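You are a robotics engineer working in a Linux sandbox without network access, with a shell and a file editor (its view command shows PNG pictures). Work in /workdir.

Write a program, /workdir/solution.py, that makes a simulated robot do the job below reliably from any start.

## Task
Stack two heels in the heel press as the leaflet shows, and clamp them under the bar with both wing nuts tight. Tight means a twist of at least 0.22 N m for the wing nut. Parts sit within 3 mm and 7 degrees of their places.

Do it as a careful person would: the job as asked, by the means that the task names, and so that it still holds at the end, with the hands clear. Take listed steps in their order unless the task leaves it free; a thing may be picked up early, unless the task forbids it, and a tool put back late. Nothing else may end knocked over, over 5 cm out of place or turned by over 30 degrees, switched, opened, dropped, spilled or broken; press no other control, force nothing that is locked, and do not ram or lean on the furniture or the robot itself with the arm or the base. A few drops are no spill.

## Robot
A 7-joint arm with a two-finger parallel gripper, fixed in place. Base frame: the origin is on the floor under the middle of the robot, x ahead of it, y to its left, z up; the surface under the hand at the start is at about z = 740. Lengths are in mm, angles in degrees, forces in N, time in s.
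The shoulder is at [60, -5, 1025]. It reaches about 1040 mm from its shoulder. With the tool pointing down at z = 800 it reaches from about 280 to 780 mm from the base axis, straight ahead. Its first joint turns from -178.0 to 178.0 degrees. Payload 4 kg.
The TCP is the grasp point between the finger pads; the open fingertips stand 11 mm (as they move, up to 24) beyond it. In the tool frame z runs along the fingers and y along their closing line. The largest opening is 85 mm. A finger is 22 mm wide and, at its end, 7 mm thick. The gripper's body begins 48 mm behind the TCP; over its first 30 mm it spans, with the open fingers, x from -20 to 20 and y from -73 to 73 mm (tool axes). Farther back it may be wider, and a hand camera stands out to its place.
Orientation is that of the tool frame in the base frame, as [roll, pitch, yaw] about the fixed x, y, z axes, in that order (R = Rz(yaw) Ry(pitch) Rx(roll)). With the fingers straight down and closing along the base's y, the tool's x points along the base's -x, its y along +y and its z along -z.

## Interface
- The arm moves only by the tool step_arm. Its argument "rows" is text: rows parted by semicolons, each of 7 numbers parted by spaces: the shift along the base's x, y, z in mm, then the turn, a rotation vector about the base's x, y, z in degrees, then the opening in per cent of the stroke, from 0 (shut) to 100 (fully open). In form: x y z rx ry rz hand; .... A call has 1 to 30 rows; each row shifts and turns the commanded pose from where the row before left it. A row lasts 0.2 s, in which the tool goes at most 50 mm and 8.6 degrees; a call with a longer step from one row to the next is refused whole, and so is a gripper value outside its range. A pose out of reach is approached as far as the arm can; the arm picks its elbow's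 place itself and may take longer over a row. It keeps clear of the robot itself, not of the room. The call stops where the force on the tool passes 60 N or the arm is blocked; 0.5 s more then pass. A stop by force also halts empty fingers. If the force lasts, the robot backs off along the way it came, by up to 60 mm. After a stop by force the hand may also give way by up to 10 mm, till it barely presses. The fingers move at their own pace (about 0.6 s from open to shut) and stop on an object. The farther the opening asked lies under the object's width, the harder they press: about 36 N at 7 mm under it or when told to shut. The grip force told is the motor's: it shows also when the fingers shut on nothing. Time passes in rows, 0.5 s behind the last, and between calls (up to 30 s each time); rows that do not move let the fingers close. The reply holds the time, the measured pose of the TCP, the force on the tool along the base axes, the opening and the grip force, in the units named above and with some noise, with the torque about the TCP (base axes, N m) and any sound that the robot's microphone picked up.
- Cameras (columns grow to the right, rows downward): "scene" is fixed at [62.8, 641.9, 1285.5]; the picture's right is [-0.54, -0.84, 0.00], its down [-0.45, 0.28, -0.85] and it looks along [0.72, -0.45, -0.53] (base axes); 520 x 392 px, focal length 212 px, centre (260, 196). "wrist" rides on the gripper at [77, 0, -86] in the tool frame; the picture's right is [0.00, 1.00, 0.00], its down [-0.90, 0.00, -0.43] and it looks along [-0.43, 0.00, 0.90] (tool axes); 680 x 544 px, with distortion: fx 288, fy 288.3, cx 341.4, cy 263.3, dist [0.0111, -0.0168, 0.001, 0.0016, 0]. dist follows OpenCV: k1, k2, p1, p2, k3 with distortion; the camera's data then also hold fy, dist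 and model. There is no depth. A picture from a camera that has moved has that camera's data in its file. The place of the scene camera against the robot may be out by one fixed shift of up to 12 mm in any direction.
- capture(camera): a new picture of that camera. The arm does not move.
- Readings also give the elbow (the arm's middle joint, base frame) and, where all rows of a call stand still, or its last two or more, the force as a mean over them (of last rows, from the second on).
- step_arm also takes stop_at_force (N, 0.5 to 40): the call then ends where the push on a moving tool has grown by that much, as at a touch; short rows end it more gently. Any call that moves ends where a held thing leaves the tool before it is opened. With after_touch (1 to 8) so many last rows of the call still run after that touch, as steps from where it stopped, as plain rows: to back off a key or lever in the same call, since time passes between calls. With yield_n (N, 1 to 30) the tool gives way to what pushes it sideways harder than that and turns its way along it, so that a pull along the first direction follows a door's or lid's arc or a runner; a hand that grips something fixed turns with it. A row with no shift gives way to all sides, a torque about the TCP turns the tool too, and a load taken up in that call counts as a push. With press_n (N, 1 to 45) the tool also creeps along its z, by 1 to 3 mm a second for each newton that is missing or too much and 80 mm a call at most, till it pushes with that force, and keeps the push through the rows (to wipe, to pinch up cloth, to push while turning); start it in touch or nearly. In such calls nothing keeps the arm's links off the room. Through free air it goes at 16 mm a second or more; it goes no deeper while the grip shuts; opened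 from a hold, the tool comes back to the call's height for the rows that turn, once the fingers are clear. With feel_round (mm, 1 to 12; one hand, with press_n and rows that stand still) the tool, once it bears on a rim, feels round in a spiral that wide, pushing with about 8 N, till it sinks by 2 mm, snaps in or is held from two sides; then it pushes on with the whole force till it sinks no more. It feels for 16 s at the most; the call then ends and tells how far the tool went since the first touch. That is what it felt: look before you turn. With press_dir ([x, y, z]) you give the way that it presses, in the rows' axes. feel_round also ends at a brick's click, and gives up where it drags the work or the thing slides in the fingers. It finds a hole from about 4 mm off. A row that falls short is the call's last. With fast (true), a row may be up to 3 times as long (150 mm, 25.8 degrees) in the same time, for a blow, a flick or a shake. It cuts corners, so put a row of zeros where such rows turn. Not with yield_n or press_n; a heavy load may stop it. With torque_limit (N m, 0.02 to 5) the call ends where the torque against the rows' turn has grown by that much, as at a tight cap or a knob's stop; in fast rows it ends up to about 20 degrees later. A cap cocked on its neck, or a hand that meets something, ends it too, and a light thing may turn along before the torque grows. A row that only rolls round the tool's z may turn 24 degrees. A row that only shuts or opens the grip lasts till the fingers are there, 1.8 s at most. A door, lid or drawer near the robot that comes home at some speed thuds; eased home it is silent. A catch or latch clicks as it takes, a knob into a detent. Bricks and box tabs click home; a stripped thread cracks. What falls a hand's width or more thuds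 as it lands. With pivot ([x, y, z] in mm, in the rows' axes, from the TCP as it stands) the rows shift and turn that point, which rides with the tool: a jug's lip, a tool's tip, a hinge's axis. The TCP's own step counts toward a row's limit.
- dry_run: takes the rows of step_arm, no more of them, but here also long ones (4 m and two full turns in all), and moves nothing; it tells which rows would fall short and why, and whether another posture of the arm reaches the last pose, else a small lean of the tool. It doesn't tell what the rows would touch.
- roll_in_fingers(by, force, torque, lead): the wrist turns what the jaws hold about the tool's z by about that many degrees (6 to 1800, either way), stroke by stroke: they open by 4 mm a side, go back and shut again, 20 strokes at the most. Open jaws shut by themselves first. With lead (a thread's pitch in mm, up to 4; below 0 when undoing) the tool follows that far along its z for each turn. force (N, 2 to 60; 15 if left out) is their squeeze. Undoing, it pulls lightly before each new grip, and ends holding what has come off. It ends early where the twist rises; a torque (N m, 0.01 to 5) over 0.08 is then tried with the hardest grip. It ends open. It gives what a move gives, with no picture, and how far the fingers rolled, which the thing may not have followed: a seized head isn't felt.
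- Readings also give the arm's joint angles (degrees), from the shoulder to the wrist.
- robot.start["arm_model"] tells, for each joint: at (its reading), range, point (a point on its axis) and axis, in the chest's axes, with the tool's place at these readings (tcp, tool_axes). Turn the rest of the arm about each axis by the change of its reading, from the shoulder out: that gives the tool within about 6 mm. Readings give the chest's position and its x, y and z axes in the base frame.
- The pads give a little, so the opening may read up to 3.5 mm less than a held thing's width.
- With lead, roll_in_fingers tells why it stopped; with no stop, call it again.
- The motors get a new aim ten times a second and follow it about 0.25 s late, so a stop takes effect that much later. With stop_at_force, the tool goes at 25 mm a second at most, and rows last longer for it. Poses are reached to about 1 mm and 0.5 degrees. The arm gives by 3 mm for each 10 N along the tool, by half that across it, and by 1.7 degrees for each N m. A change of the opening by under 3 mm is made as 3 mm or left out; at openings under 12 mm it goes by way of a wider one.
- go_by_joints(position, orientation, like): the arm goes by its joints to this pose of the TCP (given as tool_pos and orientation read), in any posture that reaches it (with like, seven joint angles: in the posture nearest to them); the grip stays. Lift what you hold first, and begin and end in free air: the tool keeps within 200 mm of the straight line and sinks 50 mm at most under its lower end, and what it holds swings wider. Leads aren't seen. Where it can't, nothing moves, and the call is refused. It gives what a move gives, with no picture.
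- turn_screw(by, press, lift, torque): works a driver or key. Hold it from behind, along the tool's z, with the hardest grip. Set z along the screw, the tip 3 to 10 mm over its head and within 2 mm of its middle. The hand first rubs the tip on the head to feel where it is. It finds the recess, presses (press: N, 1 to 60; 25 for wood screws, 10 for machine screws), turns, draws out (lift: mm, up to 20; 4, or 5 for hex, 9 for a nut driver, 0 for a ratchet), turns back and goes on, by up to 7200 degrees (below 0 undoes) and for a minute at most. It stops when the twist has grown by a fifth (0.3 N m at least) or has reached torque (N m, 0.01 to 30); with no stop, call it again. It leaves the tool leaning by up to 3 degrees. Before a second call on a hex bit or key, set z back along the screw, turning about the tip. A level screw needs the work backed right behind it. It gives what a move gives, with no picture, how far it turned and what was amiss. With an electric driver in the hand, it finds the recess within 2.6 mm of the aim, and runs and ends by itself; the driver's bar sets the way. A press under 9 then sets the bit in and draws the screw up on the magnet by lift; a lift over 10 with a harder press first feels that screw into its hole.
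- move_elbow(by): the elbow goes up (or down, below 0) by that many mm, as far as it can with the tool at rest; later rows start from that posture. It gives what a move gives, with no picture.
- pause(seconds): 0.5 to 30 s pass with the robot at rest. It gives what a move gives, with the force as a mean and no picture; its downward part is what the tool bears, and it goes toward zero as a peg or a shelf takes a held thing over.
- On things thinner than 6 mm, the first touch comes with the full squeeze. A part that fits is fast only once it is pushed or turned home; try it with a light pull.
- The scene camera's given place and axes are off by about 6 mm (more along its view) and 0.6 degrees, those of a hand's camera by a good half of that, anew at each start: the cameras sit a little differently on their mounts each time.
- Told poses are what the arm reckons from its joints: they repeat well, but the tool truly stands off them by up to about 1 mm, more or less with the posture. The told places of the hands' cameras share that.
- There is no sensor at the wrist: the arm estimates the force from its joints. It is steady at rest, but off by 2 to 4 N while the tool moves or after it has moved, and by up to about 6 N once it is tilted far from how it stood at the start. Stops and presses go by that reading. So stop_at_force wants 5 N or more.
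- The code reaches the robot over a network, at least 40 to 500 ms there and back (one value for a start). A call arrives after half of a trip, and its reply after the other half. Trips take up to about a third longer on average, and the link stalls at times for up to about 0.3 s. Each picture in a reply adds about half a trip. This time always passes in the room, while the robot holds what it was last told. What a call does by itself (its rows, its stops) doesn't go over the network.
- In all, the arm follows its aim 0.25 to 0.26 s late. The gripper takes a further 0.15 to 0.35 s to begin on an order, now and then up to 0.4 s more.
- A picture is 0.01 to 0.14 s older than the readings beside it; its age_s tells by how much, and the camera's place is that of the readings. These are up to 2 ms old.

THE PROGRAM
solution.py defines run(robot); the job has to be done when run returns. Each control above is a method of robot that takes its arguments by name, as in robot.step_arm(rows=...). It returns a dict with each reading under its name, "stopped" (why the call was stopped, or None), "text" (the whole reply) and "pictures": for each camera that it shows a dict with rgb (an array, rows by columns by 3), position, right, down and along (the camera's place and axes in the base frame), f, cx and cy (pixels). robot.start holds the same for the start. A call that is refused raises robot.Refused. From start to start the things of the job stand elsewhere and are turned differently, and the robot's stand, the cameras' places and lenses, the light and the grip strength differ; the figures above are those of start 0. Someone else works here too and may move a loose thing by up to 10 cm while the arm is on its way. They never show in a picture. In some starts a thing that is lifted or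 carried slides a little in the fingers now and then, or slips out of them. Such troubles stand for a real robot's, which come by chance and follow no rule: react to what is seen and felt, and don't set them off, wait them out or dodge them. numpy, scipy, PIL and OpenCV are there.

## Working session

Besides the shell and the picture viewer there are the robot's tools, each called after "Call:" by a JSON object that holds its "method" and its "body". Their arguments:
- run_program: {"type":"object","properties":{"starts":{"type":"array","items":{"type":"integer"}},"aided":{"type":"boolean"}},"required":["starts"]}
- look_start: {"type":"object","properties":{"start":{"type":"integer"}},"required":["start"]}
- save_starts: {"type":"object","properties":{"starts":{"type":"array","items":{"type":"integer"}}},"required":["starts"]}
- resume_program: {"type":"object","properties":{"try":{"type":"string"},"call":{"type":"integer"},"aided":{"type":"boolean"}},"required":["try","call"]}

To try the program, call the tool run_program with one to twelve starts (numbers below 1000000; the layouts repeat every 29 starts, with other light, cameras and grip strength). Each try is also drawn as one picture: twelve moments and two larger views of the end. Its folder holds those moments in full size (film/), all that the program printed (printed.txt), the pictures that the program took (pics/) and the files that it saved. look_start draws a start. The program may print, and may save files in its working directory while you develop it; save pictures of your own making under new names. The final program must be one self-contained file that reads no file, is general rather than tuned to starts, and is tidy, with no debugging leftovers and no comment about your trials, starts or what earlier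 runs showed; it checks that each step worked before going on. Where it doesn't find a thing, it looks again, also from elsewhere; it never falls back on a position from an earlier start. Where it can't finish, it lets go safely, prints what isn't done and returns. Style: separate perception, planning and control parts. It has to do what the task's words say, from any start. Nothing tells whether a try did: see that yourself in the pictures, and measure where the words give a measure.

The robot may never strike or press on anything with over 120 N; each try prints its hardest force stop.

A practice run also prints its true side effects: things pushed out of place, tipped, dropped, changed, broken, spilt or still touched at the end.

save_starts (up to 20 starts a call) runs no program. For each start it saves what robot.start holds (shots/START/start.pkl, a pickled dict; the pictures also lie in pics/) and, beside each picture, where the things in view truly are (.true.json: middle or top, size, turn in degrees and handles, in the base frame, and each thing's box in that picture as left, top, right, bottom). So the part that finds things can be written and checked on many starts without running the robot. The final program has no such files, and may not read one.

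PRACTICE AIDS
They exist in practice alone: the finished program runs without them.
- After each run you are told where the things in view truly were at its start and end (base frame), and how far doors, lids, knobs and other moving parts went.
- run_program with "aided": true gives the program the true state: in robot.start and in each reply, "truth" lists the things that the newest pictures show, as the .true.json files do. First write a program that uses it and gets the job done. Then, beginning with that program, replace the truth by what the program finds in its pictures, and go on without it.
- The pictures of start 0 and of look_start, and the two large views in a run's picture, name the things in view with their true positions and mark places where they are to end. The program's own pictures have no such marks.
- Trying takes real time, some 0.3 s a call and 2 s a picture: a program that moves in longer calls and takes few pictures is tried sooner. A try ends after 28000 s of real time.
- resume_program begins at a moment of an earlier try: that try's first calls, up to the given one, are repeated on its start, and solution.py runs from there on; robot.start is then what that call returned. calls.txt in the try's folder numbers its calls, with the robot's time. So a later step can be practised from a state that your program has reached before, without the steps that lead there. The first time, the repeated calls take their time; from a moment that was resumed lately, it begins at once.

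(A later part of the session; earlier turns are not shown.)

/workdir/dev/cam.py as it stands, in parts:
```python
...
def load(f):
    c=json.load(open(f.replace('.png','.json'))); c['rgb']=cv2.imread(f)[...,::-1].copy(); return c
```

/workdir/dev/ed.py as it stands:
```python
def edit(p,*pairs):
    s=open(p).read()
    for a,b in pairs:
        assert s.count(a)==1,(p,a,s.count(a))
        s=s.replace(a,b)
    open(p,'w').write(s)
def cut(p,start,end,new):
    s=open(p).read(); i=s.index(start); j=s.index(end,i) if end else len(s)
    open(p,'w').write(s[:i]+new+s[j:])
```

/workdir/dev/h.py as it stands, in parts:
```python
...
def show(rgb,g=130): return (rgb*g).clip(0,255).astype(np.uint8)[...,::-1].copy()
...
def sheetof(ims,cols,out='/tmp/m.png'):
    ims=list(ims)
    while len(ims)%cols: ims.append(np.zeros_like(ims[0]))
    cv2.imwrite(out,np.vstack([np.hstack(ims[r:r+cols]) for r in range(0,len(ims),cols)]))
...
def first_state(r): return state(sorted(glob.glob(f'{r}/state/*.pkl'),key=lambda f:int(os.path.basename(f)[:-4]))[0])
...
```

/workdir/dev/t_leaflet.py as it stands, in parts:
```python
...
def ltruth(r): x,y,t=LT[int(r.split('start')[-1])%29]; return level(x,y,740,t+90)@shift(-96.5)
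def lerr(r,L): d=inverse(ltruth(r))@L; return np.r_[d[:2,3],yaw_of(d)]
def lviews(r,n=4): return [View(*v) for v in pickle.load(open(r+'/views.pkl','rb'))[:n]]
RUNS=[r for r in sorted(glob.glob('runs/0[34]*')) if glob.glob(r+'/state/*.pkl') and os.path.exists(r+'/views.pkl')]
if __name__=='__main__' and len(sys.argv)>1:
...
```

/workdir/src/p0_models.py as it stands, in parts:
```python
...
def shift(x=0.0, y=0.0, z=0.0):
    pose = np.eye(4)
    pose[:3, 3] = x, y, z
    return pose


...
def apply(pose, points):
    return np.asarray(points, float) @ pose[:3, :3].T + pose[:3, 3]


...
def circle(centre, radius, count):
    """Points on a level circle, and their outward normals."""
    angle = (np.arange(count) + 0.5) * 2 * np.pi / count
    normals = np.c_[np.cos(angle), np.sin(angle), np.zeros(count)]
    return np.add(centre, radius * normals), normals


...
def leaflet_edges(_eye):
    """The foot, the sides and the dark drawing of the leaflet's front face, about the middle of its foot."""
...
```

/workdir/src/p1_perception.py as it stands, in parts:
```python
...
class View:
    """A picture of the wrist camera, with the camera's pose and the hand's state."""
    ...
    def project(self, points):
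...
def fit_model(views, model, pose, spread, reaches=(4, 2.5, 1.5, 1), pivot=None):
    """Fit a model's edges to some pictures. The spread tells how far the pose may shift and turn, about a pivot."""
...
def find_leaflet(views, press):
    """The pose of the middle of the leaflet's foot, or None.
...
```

```bash
cd /workdir; wc -l src/*; cat dev/build.sh; cat dev/hooks.py
```

```text
   429 src/p0_models.py
   607 src/p1_perception.py
   531 src/p2_planning.py
   116 src/p3_control.py
   535 src/p4_job.py
  2218 total
#!/bin/bash
cd /workdir; cat src/p*.py "$@" > solution.py; python3 -c "import ast;ast.parse(open('solution.py').read())"

# ---- dev hooks ----
import pickle,time,traceback,os
np.set_printoptions(precision=2,suppress=True,linewidth=200)
JL=open('joints.txt','w'); LOG=open('log.txt','w'); CALLS=[0]; T0=time.time()
def log(*a): print('[%d]'%CALLS[0],*a,file=LOG,flush=True)
class Proxy:
    def __init__(s,r): s.r=r; s.start=r.start; s.Refused=r.Refused
    def __getattr__(s,n):
        f=getattr(s.r,n)
        def g(**k):
            CALLS[0]+=1; rep=f(**k)
            if n!='capture': print(CALLS[0],n,rep['tool_pos'],rep['orientation'],rep['joint angles'],rep['elbow'],rep['gripper_width'],rep['clock'],file=JL,flush=True)
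            if n=='capture': LASTPIC[0]=rep['pictures'][k['camera']]; TRUTH[0]=rep.get('truth')
            elif rep.get('stopped') or k.get('stop_at_force') or k.get('torque_limit') or k.get('press_n'):
                log('  ',' '.join('%s=%s'%(a[:6],b) for a,b in k.items() if a!='rows'),'pos',rep['tool_pos'],'F',rep['wrist_force'],'T',rep['ft_torque'],'w',rep['gripper_width'],(rep.get('stopped') or '').replace('the force on the tool changed by as much as was asked','touch').split('; the commanded')[0][:120])
            for line in rep.get('text','').split('\n'):
                if any(w in line for w in ('sound','heard','thud','crack','click','microphone')): log('   SOUND',line)
            return rep
        return g
LASTPIC=[None]; TRUTH=[None]
def overlay(view,model,pose,name,half=None):
    e=model(apply(inverse(pose),view.eye)); P=apply(pose,e.points); px=view.project(P); vis=view.sees(P)
    c=(px.min(0)+px.max(0))/2; h=half or max(50,(px.max(0)-px.min(0)).max()/2+25); k=200/h
    M=np.array([[k,0,200-k*c[0]],[0,k,200-k*c[1]]])
    im=cv2.warpAffine((view.rgb*130).clip(0,255).astype(np.uint8)[...,::-1].copy(),M,(400,400),flags=cv2.INTER_CUBIC)
    for q,v in zip(px,vis): cv2.circle(im,tuple(np.round((k*(q-c)+200)*16).astype(int)),12,(0,255,0) if v else (255,0,255),-1,cv2.LINE_AA,4)
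    os.makedirs('ov',exist_ok=True); cv2.imwrite('ov/%03d_%s.png'%(CALLS[0],name),im)
_look=Arm.look
def look(self):
    v=_look(self); v.saved=(LASTPIC[0],v.tool.copy(),self.opening,self.mount.copy()); return v
Arm.look=look
def keep(view,name,**k):
    os.makedirs('fits',exist_ok=True); pickle.dump(dict(view=view.saved,**k),open('fits/%03d_%s.pkl'%(CALLS[0],name),'wb'))
_fit_held=fit_held
def fit_held(view,kind,expected,pinch,*a):
    f=_fit_held(view,kind,expected,pinch,*a); T=inverse(view.tool)
    log('held',kind.name,'sup %.2f seen %.2f'%(f.support,f.seen),'moved',difference(T@expected@shift(*pinch.point),T@f.pose@shift(*pinch.point)),'w',view.opening)
    overlay(view,kind.edges,f.pose,'held'); keep(view,'held',kind=kind.name,expected=expected,pinch=vars(pinch),pose=f.pose); return f
class _P(pickle.Pickler):
    def persistent_id(s,o): return o.name if any(o is k for k in KINDS) else None
    def reducer_override(s,o):
        if type(o).__name__ in ('Scene','Part','Load','Pinch','Screwing') : return (dict,(),None,None,iter([('__c',type(o).__name__)]+list(vars(o).items())))
        return NotImplemented
class _U(pickle.Unpickler):
    def persistent_load(s,n): return {k.name:k for k in KINDS}[n]
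def _revive(o,memo):
    if isinstance(o,dict) and '__c' in o:
        if id(o) not in memo:
            c=globals()[o['__c']]; r=memo[id(o)]=c.__new__(c); r.__dict__.update({k:_revive(v,memo) for k,v in o.items() if k!='__c'})
        return memo[id(o)]
    if isinstance(o,dict): return {k:_revive(v,memo) for k,v in o.items()}
    if isinstance(o,list): return [_revive(v,memo) for v in o]
    return o
def dump_scene(job):
    os.makedirs('state',exist_ok=True)
    _P(open('state/%d.pkl'%CALLS[0],'wb')).dump(dict(job={k:v for k,v in vars(job).items() if k not in('robot','arm')},arm={k:v for k,v in vars(job.arm).items() if k not in('robot','reply')}))
def load_scene(job,path):
    d=_revive(_U(open(path,'rb')).load(),{}); job.__dict__.update(d['job']); job.arm.__dict__.update(d['arm'])
    CALLS[0]=int(os.path.basename(path)[:-4])
def _wrap(name,before=None,after=None):
    f=getattr(Job,name)
    def g(self,*a,**k):
        if before: before(self,*a,**k)
        try: r=f(self,*a,**k)
        except Trouble as e: log('TROUBLE in',name,e); raise
        except Exception: log('BUG',traceback.format_exc()); raise
        if after: after(self,r,*a,**k)
        return r
    setattr(Job,name,g)
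_wrap('advance',lambda j,k,s:(log('=== advance',k.name,len(j.scene.placed),'clock',j.arm.reply['clock'],'real %.0f'%(time.time()-T0),'joints',j.arm.joints.round()),dump_scene(j)))
_wrap('take',lambda j,g:log('take',g.part.kind.name,g.part.middle,'slant %.0f'%slant_of(g.part.pose),'tilt',g.tilt,'roll %.0f'%np.degrees(np.arcsin(g.tool[2,1])),'askew'*g.part.askew,'flipped'*g.part.flipped,'pinch',round(g.pinch.yaw),round(g.pinch.width,1),'open',round(g.opening,1)))
_wrap('drag',lambda j,g:log('DRAG',g.part.kind.name,g.part.middle,'askew'*g.part.askew,'tilt',g.tilt,'way',g.way))
_wrap('search',lambda j,p:log('search',np.round(p),'missing',[k.name for k in j.scene.missing()]),lambda j,r,*a:log('parts',' '.join('%s%s'%(p.kind.name.split()[0],p.middle[:2].round().astype(int).tolist()) for p in j.scene.loose)))
_wrap('recover',lambda j:(log('RECOVER',j.arm.opening,j.arm.asked,j.load is not None),dump_scene(j)))
_wrap('set_down',lambda j:(dump_scene(j),log('set down slant %.0f'%slant_of(j.load.rest),'tool slant %.0f'%(180-slant_of(j.load.tool_for(j.load.rest))))))
_wrap('get_bearings'); _wrap('right_wrist',lambda j:log('UNFLIP')); _wrap('start_nut',lambda j,r:dump_scene(j)); _wrap('tighten',lambda j:(log('=== tighten'),dump_scene(j)),lambda j,r:dump_scene(j))
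_wrap('turn_nut',None,lambda j,r,n,*a,**k:log('turn',[m is n for m in j.scene.placed].index(True)-11,a,'z %.2f'%n.pose[2,3],r))
_find_again=find_again
def find_again(view,part,*a):
    r=_find_again(view,part,*a); kind=part.kind; who=traceback.extract_stack(limit=2)[0].name
    if who=='measure' or r is None:
        log('rest',who,kind.name,'GONE %s'%part.middle if r is None else 'moved %s'%difference(part.pose@shift(*kind.middle),r@shift(*kind.middle)))
        overlay(view,kind.edges,part.pose if r is None else r,'rest'); keep(view,'rest',kind=kind.name,expected=part.pose,pose=r)
    return r
_fit_stacked=fit_stacked
def fit_stacked(views,part):
    f=_fit_stacked(views,part); kind=part.kind; view=views[0]
    log('stacked' if len(views)==1 else 'inspect-inplace',kind.name,'sup %.2f seen %.2f'%(f.support,f.seen),'moved',difference(part.pose,f.pose))
    overlay(view,kind.edges,f.pose,'stack'); keep(view,'stack',kind=kind.name,expected=part.pose,pose=f.pose); return f
_note=Job.note_parts
def note_parts(self,view):
    r=_note(self,view); VIEWS.append(view.saved); pickle.dump(VIEWS,open('views.pkl','wb')); return r
Job.note_parts=note_parts; VIEWS=[]
_ff=find_fallen
def find_fallen(views,kinds,near,known,floor,**k):
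    p=_ff(views,kinds,near,known,floor,**k)
    log('inspect',kinds[0].name,np.round(near),len(views),p and (p.middle,'slant %.0f'%slant_of(p.pose),'askew'*p.askew,'flipped'*p.flipped))
    _P(open('fits/%03d_fallen.pk'%CALLS[0],'wb')).dump(dict(views=[v.saved for v in views],kinds=kinds,near=near,known=known,floor=floor,part=p,truth=TRUTH[0]))
    if p: overlay(views[0],p.kind.edges_askew,p.pose,'fallen')
    return p
os.makedirs('fits',exist_ok=True)
_run=run
def resumed(robot,path):
    robot=Proxy(robot); st=dict(robot.start); st['pictures']=pickle.load(open('/workdir/shots/0/start.pkl','rb'))['pictures']; robot.start=st
    job=Job(robot); load_scene(job,path); return job
def run(robot):
    try: _run(Proxy(robot))
    except Exception: log(traceback.format_exc()); print(traceback.format_exc()[-500:])
```

```bash
cd /workdir; grep -n "class View" -A62 src/p*.py | cut -d- -f3- ; grep -n "def get_bearings" -A48 src/p4_job.py | cut -d- -f2-; grep -n "leaflet" src/*.py
```

```text
src/p1_perception.py:23:class View:
    """A picture of the wrist camera, with the camera's pose and the hand's state."""

    def __init__(self, picture, tool, opening, mount):
        self.told, self.tool, self.opening = told_camera(picture), tool, opening
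        self.focal = np.array([picture["f"], picture.get("fy", picture["f"])])
        self.centre = np.array([picture["cx"], picture["cy"]])
        self.distortion = picture.get("dist", np.zeros(5))
        self.rgb = np.asarray(picture["rgb"], np.float32)
        self.remount(mount)
        self.free = self._free_pixels()
        gains = self._balance()
        self.white = 255 * gains.min()
        self.rgb = np.minimum(self.rgb * gains, self.white)
        red, green, blue = np.moveaxis(cv2.GaussianBlur(self.rgb, (0, 0), 0.7), -1, 0)
        light, warmth = (red + green + blue) / 3, 2 * (red - blue)
        self.channels = np.dstack([light, warmth, -light, warmth + light / 2])

    def remount(self, mount):
        """Set the camera's error on its mount: a pose in the camera's told frame."""
        self.camera = self.told @ mount
        self.eye = self.camera[:3, 3]

    def _free_pixels(self):
        rows, columns = self.rgb.shape[:2]
        u, v = np.meshgrid(np.arange(2, columns, 4), np.arange(2, rows, 4))
        rays = np.c_[(np.c_[u.ravel(), v.ravel()] - self.centre) / self.focal, np.ones(u.size)]
        camera = inverse(self.tool) @ self.camera
        hidden = hidden_by_hand(camera[:3, 3], apply(camera, 400 * rays), self.opening, 3.0)
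        free = (~hidden).reshape(u.shape).astype(np.uint8)
        return cv2.resize(free, (columns, rows), interpolation=cv2.INTER_NEAREST)

    def _balance(self):
        """Gains that make the bench, the commonest greyish surface, a neutral grey of 1."""
        pixels = self.rgb[self.free > 0][::7] + 1
        spread = np.log(pixels.max(1) / pixels.min(1))
        greyish = pixels[(spread < 0.3) & (pixels.mean(1) > 0.8 * np.median(pixels.mean(1)))]
        return (1 / np.median(greyish if len(greyish) > 200 else pixels, axis=0)).astype(np.float32)

    def project(self, points):
        local = (np.asarray(points, float) - self.eye) @ self.camera[:3, :3]
        depth = np.maximum(local[..., 2], 1e-3)
        x, y = np.clip(local[..., 0] / depth, -1.7, 1.7), np.clip(local[..., 1] / depth, -1.7, 1.7)
        k1, k2, p1, p2, k3 = self.distortion
        r2 = x * x + y * y
        gain = 1 + np.minimum(r2, 2.9) * (k1 + np.minimum(r2, 2.9) * (k2 + np.minimum(r2, 2.9) * k3))
        bent = [x * gain + 2 * p1 * x * y + p2 * (r2 + 2 * x * x), y * gain + p1 * (r2 + 2 * y * y) + 2 * p2 * x * y]
        return np.stack(bent, -1) * self.focal + self.centre

    def sees(self, points, margin=1.0):
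        """Which points lie in the picture and are not behind the hand."""
        u, v = self.project(points).T
        inside = (u > 4) & (v > 4) & (u < self.rgb.shape[1] - 5) & (v < self.rgb.shape[0] - 5)
        back = inverse(self.tool)
        return inside & ~hidden_by_hand(apply(back, self.eye), apply(back, points), self.opening, margin)


class Sheet:
    """A view redrawn to scale on a plane: columns run along the plane's x, rows along its y."""

    def __init__(self, view, plane, half_x, half_y, step):
        self.plane, self.step, self.eye, self.white = plane, step, view.eye, view.white
        x, y = np.meshgrid(np.arange(-half_x, half_x + step / 2, step), np.arange(-half_y, half_y + step / 2, step))
61:    def get_bearings(self):
        """Find the press, the leaflet and the parts, and calibrate the camera on the press."""
        arm = self.arm
        press, view = self.find_press()
        views, close = [view], []
        for x, y in OVERVIEW:
            arm.move(overlook(apply(press, (x, y, 0)), yaw_of(press)), 45)
            views.append(arm.look())
        for x, y, z, heading, tilt in CALIBRATION:
            pose = tool_pose(apply(press, (x, y, z)), yaw_of(press) + heading, tilt)
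            if reachable(pose, slack=14):
                arm.move(pose, 45)
                close.append(arm.look())
        arm.mount, press = calibrate(close, press)
        for view in views:
            view.remount(arm.mount)
        self.scene = Scene(press, find_leaflet(views, press))
        for view in views + close:
            self.note_parts(view)
        self.search(())
        for part in self.scene.loose:
            part.tracked = True
        return True

    def look_from(self, pose):
        """The view from a pose, or None if the hand cannot get there."""
        route = plan_route(self.scene, self.arm.aim, pose, self.arm.opening)
        if route is None:
            return None
        try:
            self.arm.travel(route)
        except Trouble as trouble:
            print(f"Trouble: {trouble}.")
            return None
        return self.arm.look()

    def note_parts(self, view):
        """Add the missing parts that a view shows lying free; returns the colours and places of those that do not."""
        scene, doubtful = self.scene, []

        def allowed(point):
            return scene.in_sight(view.eye, point, on_bench=True) and all(
                np.linalg.norm(point - part.middle) > 18 for part in scene.loose)

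        colours = {kind.colour for kind in scene.missing()}
        for part in find_parts(view, [kind for kind in KINDS if kind.colour in colours], allowed, scene.floor):
            if not scene.lies_free(part):
                doubtful.append((part.kind.colour, part.middle))
            elif part.kind in scene.missing():
src/p0_models.py:185:# The leaflet is a tent card: half its width, half its depth and its height.
src/p0_models.py:231:def leaflet_edges(_eye):
src/p0_models.py:232:    """The foot, the sides and the dark drawing of the leaflet's front face, about the middle of its foot."""
src/p0_models.py:402:# The leaflet's steps: each part, and whether it goes on the left (0) or the right (1) of the press.
src/p1_perception.py:229:def find_leaflet(views, press):
src/p1_perception.py:230:    """The pose of the middle of the leaflet's foot, or None.
src/p1_perception.py:232:    The foot is a long, straight step from the bench up to white; the leaflet's sides and drawing tell where it ends.
src/p1_perception.py:252:    fits = [fit_model(views, leaflet_edges, guess @ shift(y=y), (5, 20, 0.01, 0.01, 0.01, 1), (15, 8, 4))
src/p1_perception.py:255:    fits = [fit_model([view], leaflet_edges, pose, (5, 2, 0.01, 0.01, 0.01, 1), (25, 12, 6, 3)) for view in views]
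src/p2_planning.py:84:def leaflet_points():
src/p2_planning.py:91:    """What is known of the bench: the press, the leaflet, the parts, and points that the bench is known to bear."""
src/p2_planning.py:93:    def __init__(self, press, leaflet):
src/p2_planning.py:94:        self.press, self.leaflet = press, leaflet
src/p2_planning.py:99:        if leaflet is not None:
src/p2_planning.py:100:            self.fixed.append((apply(leaflet, leaflet_points()), 8.0))
src/p2_planning.py:130:        """Whether a point is on the job's stretch of the bench and not behind the leaflet.
src/p2_planning.py:139:        if self.leaflet is not None:
src/p2_planning.py:140:            depth, across, z = apply(inverse(self.leaflet), ray).T
src/p4_job.py:62:        """Find the press, the leaflet and the parts, and calibrate the camera on the press."""
src/p4_job.py:77:        self.scene = Scene(press, find_leaflet(views, press))
src/p4_job.py:466:        """Make the next move on the way to one of the leaflet's steps; returns whether that step is done."""
```

```bash
cd /workdir; python3 - <<'E'
exec(open('dev/ed.py').read())
edit('dev/t_leaflet.py',("def lviews(r,n=4): return [View(*v) for v in pickle.load(open(r+'/views.pkl','rb'))[:n]]",
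"def lviews(r,n=4):\n    m=first_state(r)[1]['mount']; return [View(*v[:3],m) for v in pickle.load(open(r+'/views.pkl','rb'))[:n]]"))
E
grep -n "^OVERVIEW" -A2 src/*.py
(OMP_NUM_THREADS=1 timeout 560 python3 dev/t_leaflet.py fit 0 2 > /tmp/l0.txt 2>&1 &  OMP_NUM_THREADS=1 timeout 560 python3 dev/t_leaflet.py fit 1 2 > /tmp/l1.txt 2>&1; wait); cat /tmp/l0.txt /tmp/l1.txt
```

```text
src/p4_job.py:8:OVERVIEW = ((0, 330), (0, -330), (110, 0))
src/p4_job.py-9-SEARCH = ((0, 0), (-130, -200), (-130, 200), (120, 250), (-120, 450), (120, -250), (-120, -450))
src/p4_job.py-10-
047_start164 [ 0.92 68.66 -0.04]
37 median [1.48 1.17 0.31]
043_start35 [  28.66 -152.8    -0.37]
38 median [1.11 1.48 0.33]
```

```bash
cd /workdir; sed -n 183,190p src/p0_models.py; sed -n 228,256p src/p0_models.py; grep -n "^def fit_model" -A62 src/p1_perception.py | cut -d- -f2-; cat > /tmp/a.py <<'E'
import sys; sys.argv=sys.argv[:1]
exec(open('/workdir/dev/t_leaflet.py').read())
ims=[]
for r in ('runs/047_start164','runs/043_start35'):
    V=lviews(r); L=find_leaflet(V,first_state(r)[0]['scene'].press); T=ltruth(r)
    print(r,lerr(r,L))
    for y in range(-100,101,25):
        f=fit_model(V,leaflet_edges,T@shift(y=y),(5,20,.01,.01,.01,1),(15,8,4)); print(y,lerr(r,f.pose),'%.3f %.2f'%(f.support,f.seen))
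    for v in V:
        im=show(v.rgb)
        for P,c in ((T,(0,255,0)),(L,(0,0,255))):
            for q in v.project(apply(P,leaflet_edges(None).points)): cv2.circle(im,tuple(q.round().astype(int)),1,c,-1)
        ims.append(cv2.resize(im,None,fx=.7,fy=.7,interpolation=cv2.INTER_AREA))
sheetof(ims,4)
E
python3 /tmp/a.py
```

```text
CAUGHT_DEPTH = 3.0  # How far a nut sits down its stud once the thread has caught.

# The leaflet is a tent card: half its width, half its depth and its height.
LEAFLET = (210.0, 96.5, 265.0)
# The corners of its dark drawing of the press from above: up its face, and to the left of its middle.
LEAFLET_DRAWING = ((98, -168), (98, -12), (18, -16), (18, -181))

# Picture channels. A model edge names the one that falls from its inside to its outside;
    return Edges.join(*groups)


def leaflet_edges(_eye):
    """The foot, the sides and the dark drawing of the leaflet's front face, about the middle of its foot."""
    half, depth, height = LEAFLET
    slope = np.hypot(depth, height)
    points, normals = along_polygon(rectangle(slope / 2, half) + (slope / 2, 0), 12.0)
    face = turn(y=-np.degrees(np.arctan2(height, depth)))
    edges = Edges.join(Edges.flat(points, normals, BRIGHT).only(points[:, 0] < 0.7 * slope),
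                       Edges.flat(*along_polygon(LEAFLET_DRAWING, 12.0), DARK, 0.4))
    return Edges(apply(face, edges.points), apply(face, edges.tangents), edges.channels, edges.weights)


@dataclass
class Pinch:
    """A place on a part for the pads: the middle between them, the turn of their line from y, and their gap.

    With doubt, it holds less surely; only some pinches leave the fingers room in the press.
    A roll of a quarter turn lays their line along the part's z. In a rough pinch the gap may end up smaller.
    """
    point: tuple
    yaw: float
    width: float
    doubt: float = 0.0
    fits_press: bool = False
    tilts: tuple = (0, 15, -15, 25, -25, 35, 45)
    roll: float = 0.0
    rough: bool = False
167:def fit_model(views, model, pose, spread, reaches=(4, 2.5, 1.5, 1), pivot=None):
    """Fit a model's edges to some pictures. The spread tells how far the pose may shift and turn, about a pivot."""
    pivot = shift(*pose[:3, 3]) if pivot is None else pivot
    spread, local = np.array(spread, float), inverse(pivot) @ pose
    change = np.zeros(6)
    for reach in reaches:
        models = [model(apply(inverse(pose), view.eye)) for view in views]
        traces = [trace_edges(view, pose, edges, reach) for view, edges in zip(views, models)]

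        def residuals(change):
            trial = pivot @ nudge(change * spread) @ local
            return np.concatenate([softened(misfit(view, trial, trace), trace[0].weights, 0.3 + 0.3 * reach)
                                   for view, trace in zip(views, traces)] + [change])

        change = least_squares(residuals, change, max_nfev=12, xtol=1e-4).x
        pose = pivot @ nudge(change * spread) @ local
    weights = np.concatenate([trace[0].weights for trace in traces])
    borne = np.concatenate([trace[3] & (np.abs(misfit(view, pose, trace)) < 1) for view, trace in zip(views, traces)])
    seen = len(weights) / sum(len(edges.points) for edges in models)
    return Fit(pose, float(weights @ borne / (weights.sum() + 1e-9)), seen)


def fit_press(view, guess):
    """The press's pose from a rough one, whichever way round it stands."""
    fits = [fit_model([view], press_edges, guess @ level(x, y, 0, yaw), (10, 10, 1, 0.3, 0.3, 3), (6, 4, 2.5, 1.5))
            for yaw in (0, 180) for x, y in ((0, 0), (-7, 0), (7, 0), (0, 7), (0, -7))]
    best = max(fits, key=lambda fit: fit.support * min(1, 2 * fit.seen))
    return Fit(level(*best.pose[:3, 3], yaw_of(best.pose)), best.support, best.seen)


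def calibrate(views, press):
    """Solve for the camera's error on its mount and the press's pose, from views in different directions."""
    spread, change = np.array([4, 4, 4, 0.5, 0.5, 0.5, 20, 20, 1, 5]), np.zeros(10)

    def adopt(change):
        mount, (x, y, z, yaw) = nudge((change * spread)[:6]), (change * spread)[6:]
        for view in views:
            view.remount(mount)
        return mount, level(press[0, 3] + x, press[1, 3] + y, BENCH_Z + PLATE_HEIGHT + z, yaw_of(press) + yaw)

    def residuals(change):
        pose = adopt(change)[1]
        errors = [softened(misfit(view, pose, trace), trace[0].weights / 20, 1.0) for view, trace in traces]
        return np.concatenate(errors + [change])

    for least in (3, 4):
        pose = adopt(change)[1]
        fits = [fit_press_near(view, pose) for view in views]
        traces = [(view, trace_edges(view, fit.pose, press_edges(apply(inverse(pose), view.eye)), 1))
                  for view, fit in zip(views, fits) if fit.support > 0.65 and fit.seen > 0.5]
        if len(traces) < least:
            raise Trouble("the press was not seen well enough to calibrate the camera")
        change = least_squares(residuals, change).x
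    return adopt(change)


def fit_press_near(view, press):
    fits = [fit_model([view], press_edges, press @ shift(x, y), (6, 6, 4, 0.6, 0.6, 1), (5, 3, 2, 1.5, 1))
            for x, y in ((0, 0), (-4, -4), (4, 4), (-4, 4), (4, -4))]
    return max(fits, key=lambda fit: fit.support)


def find_leaflet(views, press):
runs/047_start164 [ 0.92 68.66 -0.04]
-100 [  1.21 -97.7   -0.37] 0.213 0.77
-75 [  0.95 -71.43  -0.05] 0.170 0.79
-50 [  1.41 -57.    -0.22] 0.235 0.80
-25 [  1.48 -15.78  -0.22] 0.251 0.82
0 [ 2.   -0.15 -0.5 ] 0.279 0.82
25 [ 1.66 17.15 -0.46] 0.239 0.83
50 [ 1.84 52.03 -0.26] 0.249 0.85
75 [ 1.99 74.19 -0.3 ] 0.243 0.86
100 [  2.1  103.92  -0.05] 0.230 0.86
runs/043_start35 [  28.66 -152.8    -0.37]
-100 [ -0.85 -99.96  -0.32] 0.338 0.69
-75 [ -0.68 -76.9   -0.27] 0.342 0.72
-50 [ -0.63 -53.36  -0.29] 0.367 0.73
-25 [ -0.62 -16.88  -0.37] 0.408 0.75
0 [-0.42 -2.17 -0.31] 0.487 0.75
25 [-0.4  23.14 -0.44] 0.410 0.77
50 [-0.17 46.39 -0.39] 0.393 0.78
75 [ 0.04 73.15 -0.47] 0.355 0.77
100 [  0.26 101.99  -0.4 ] 0.339 0.78
```

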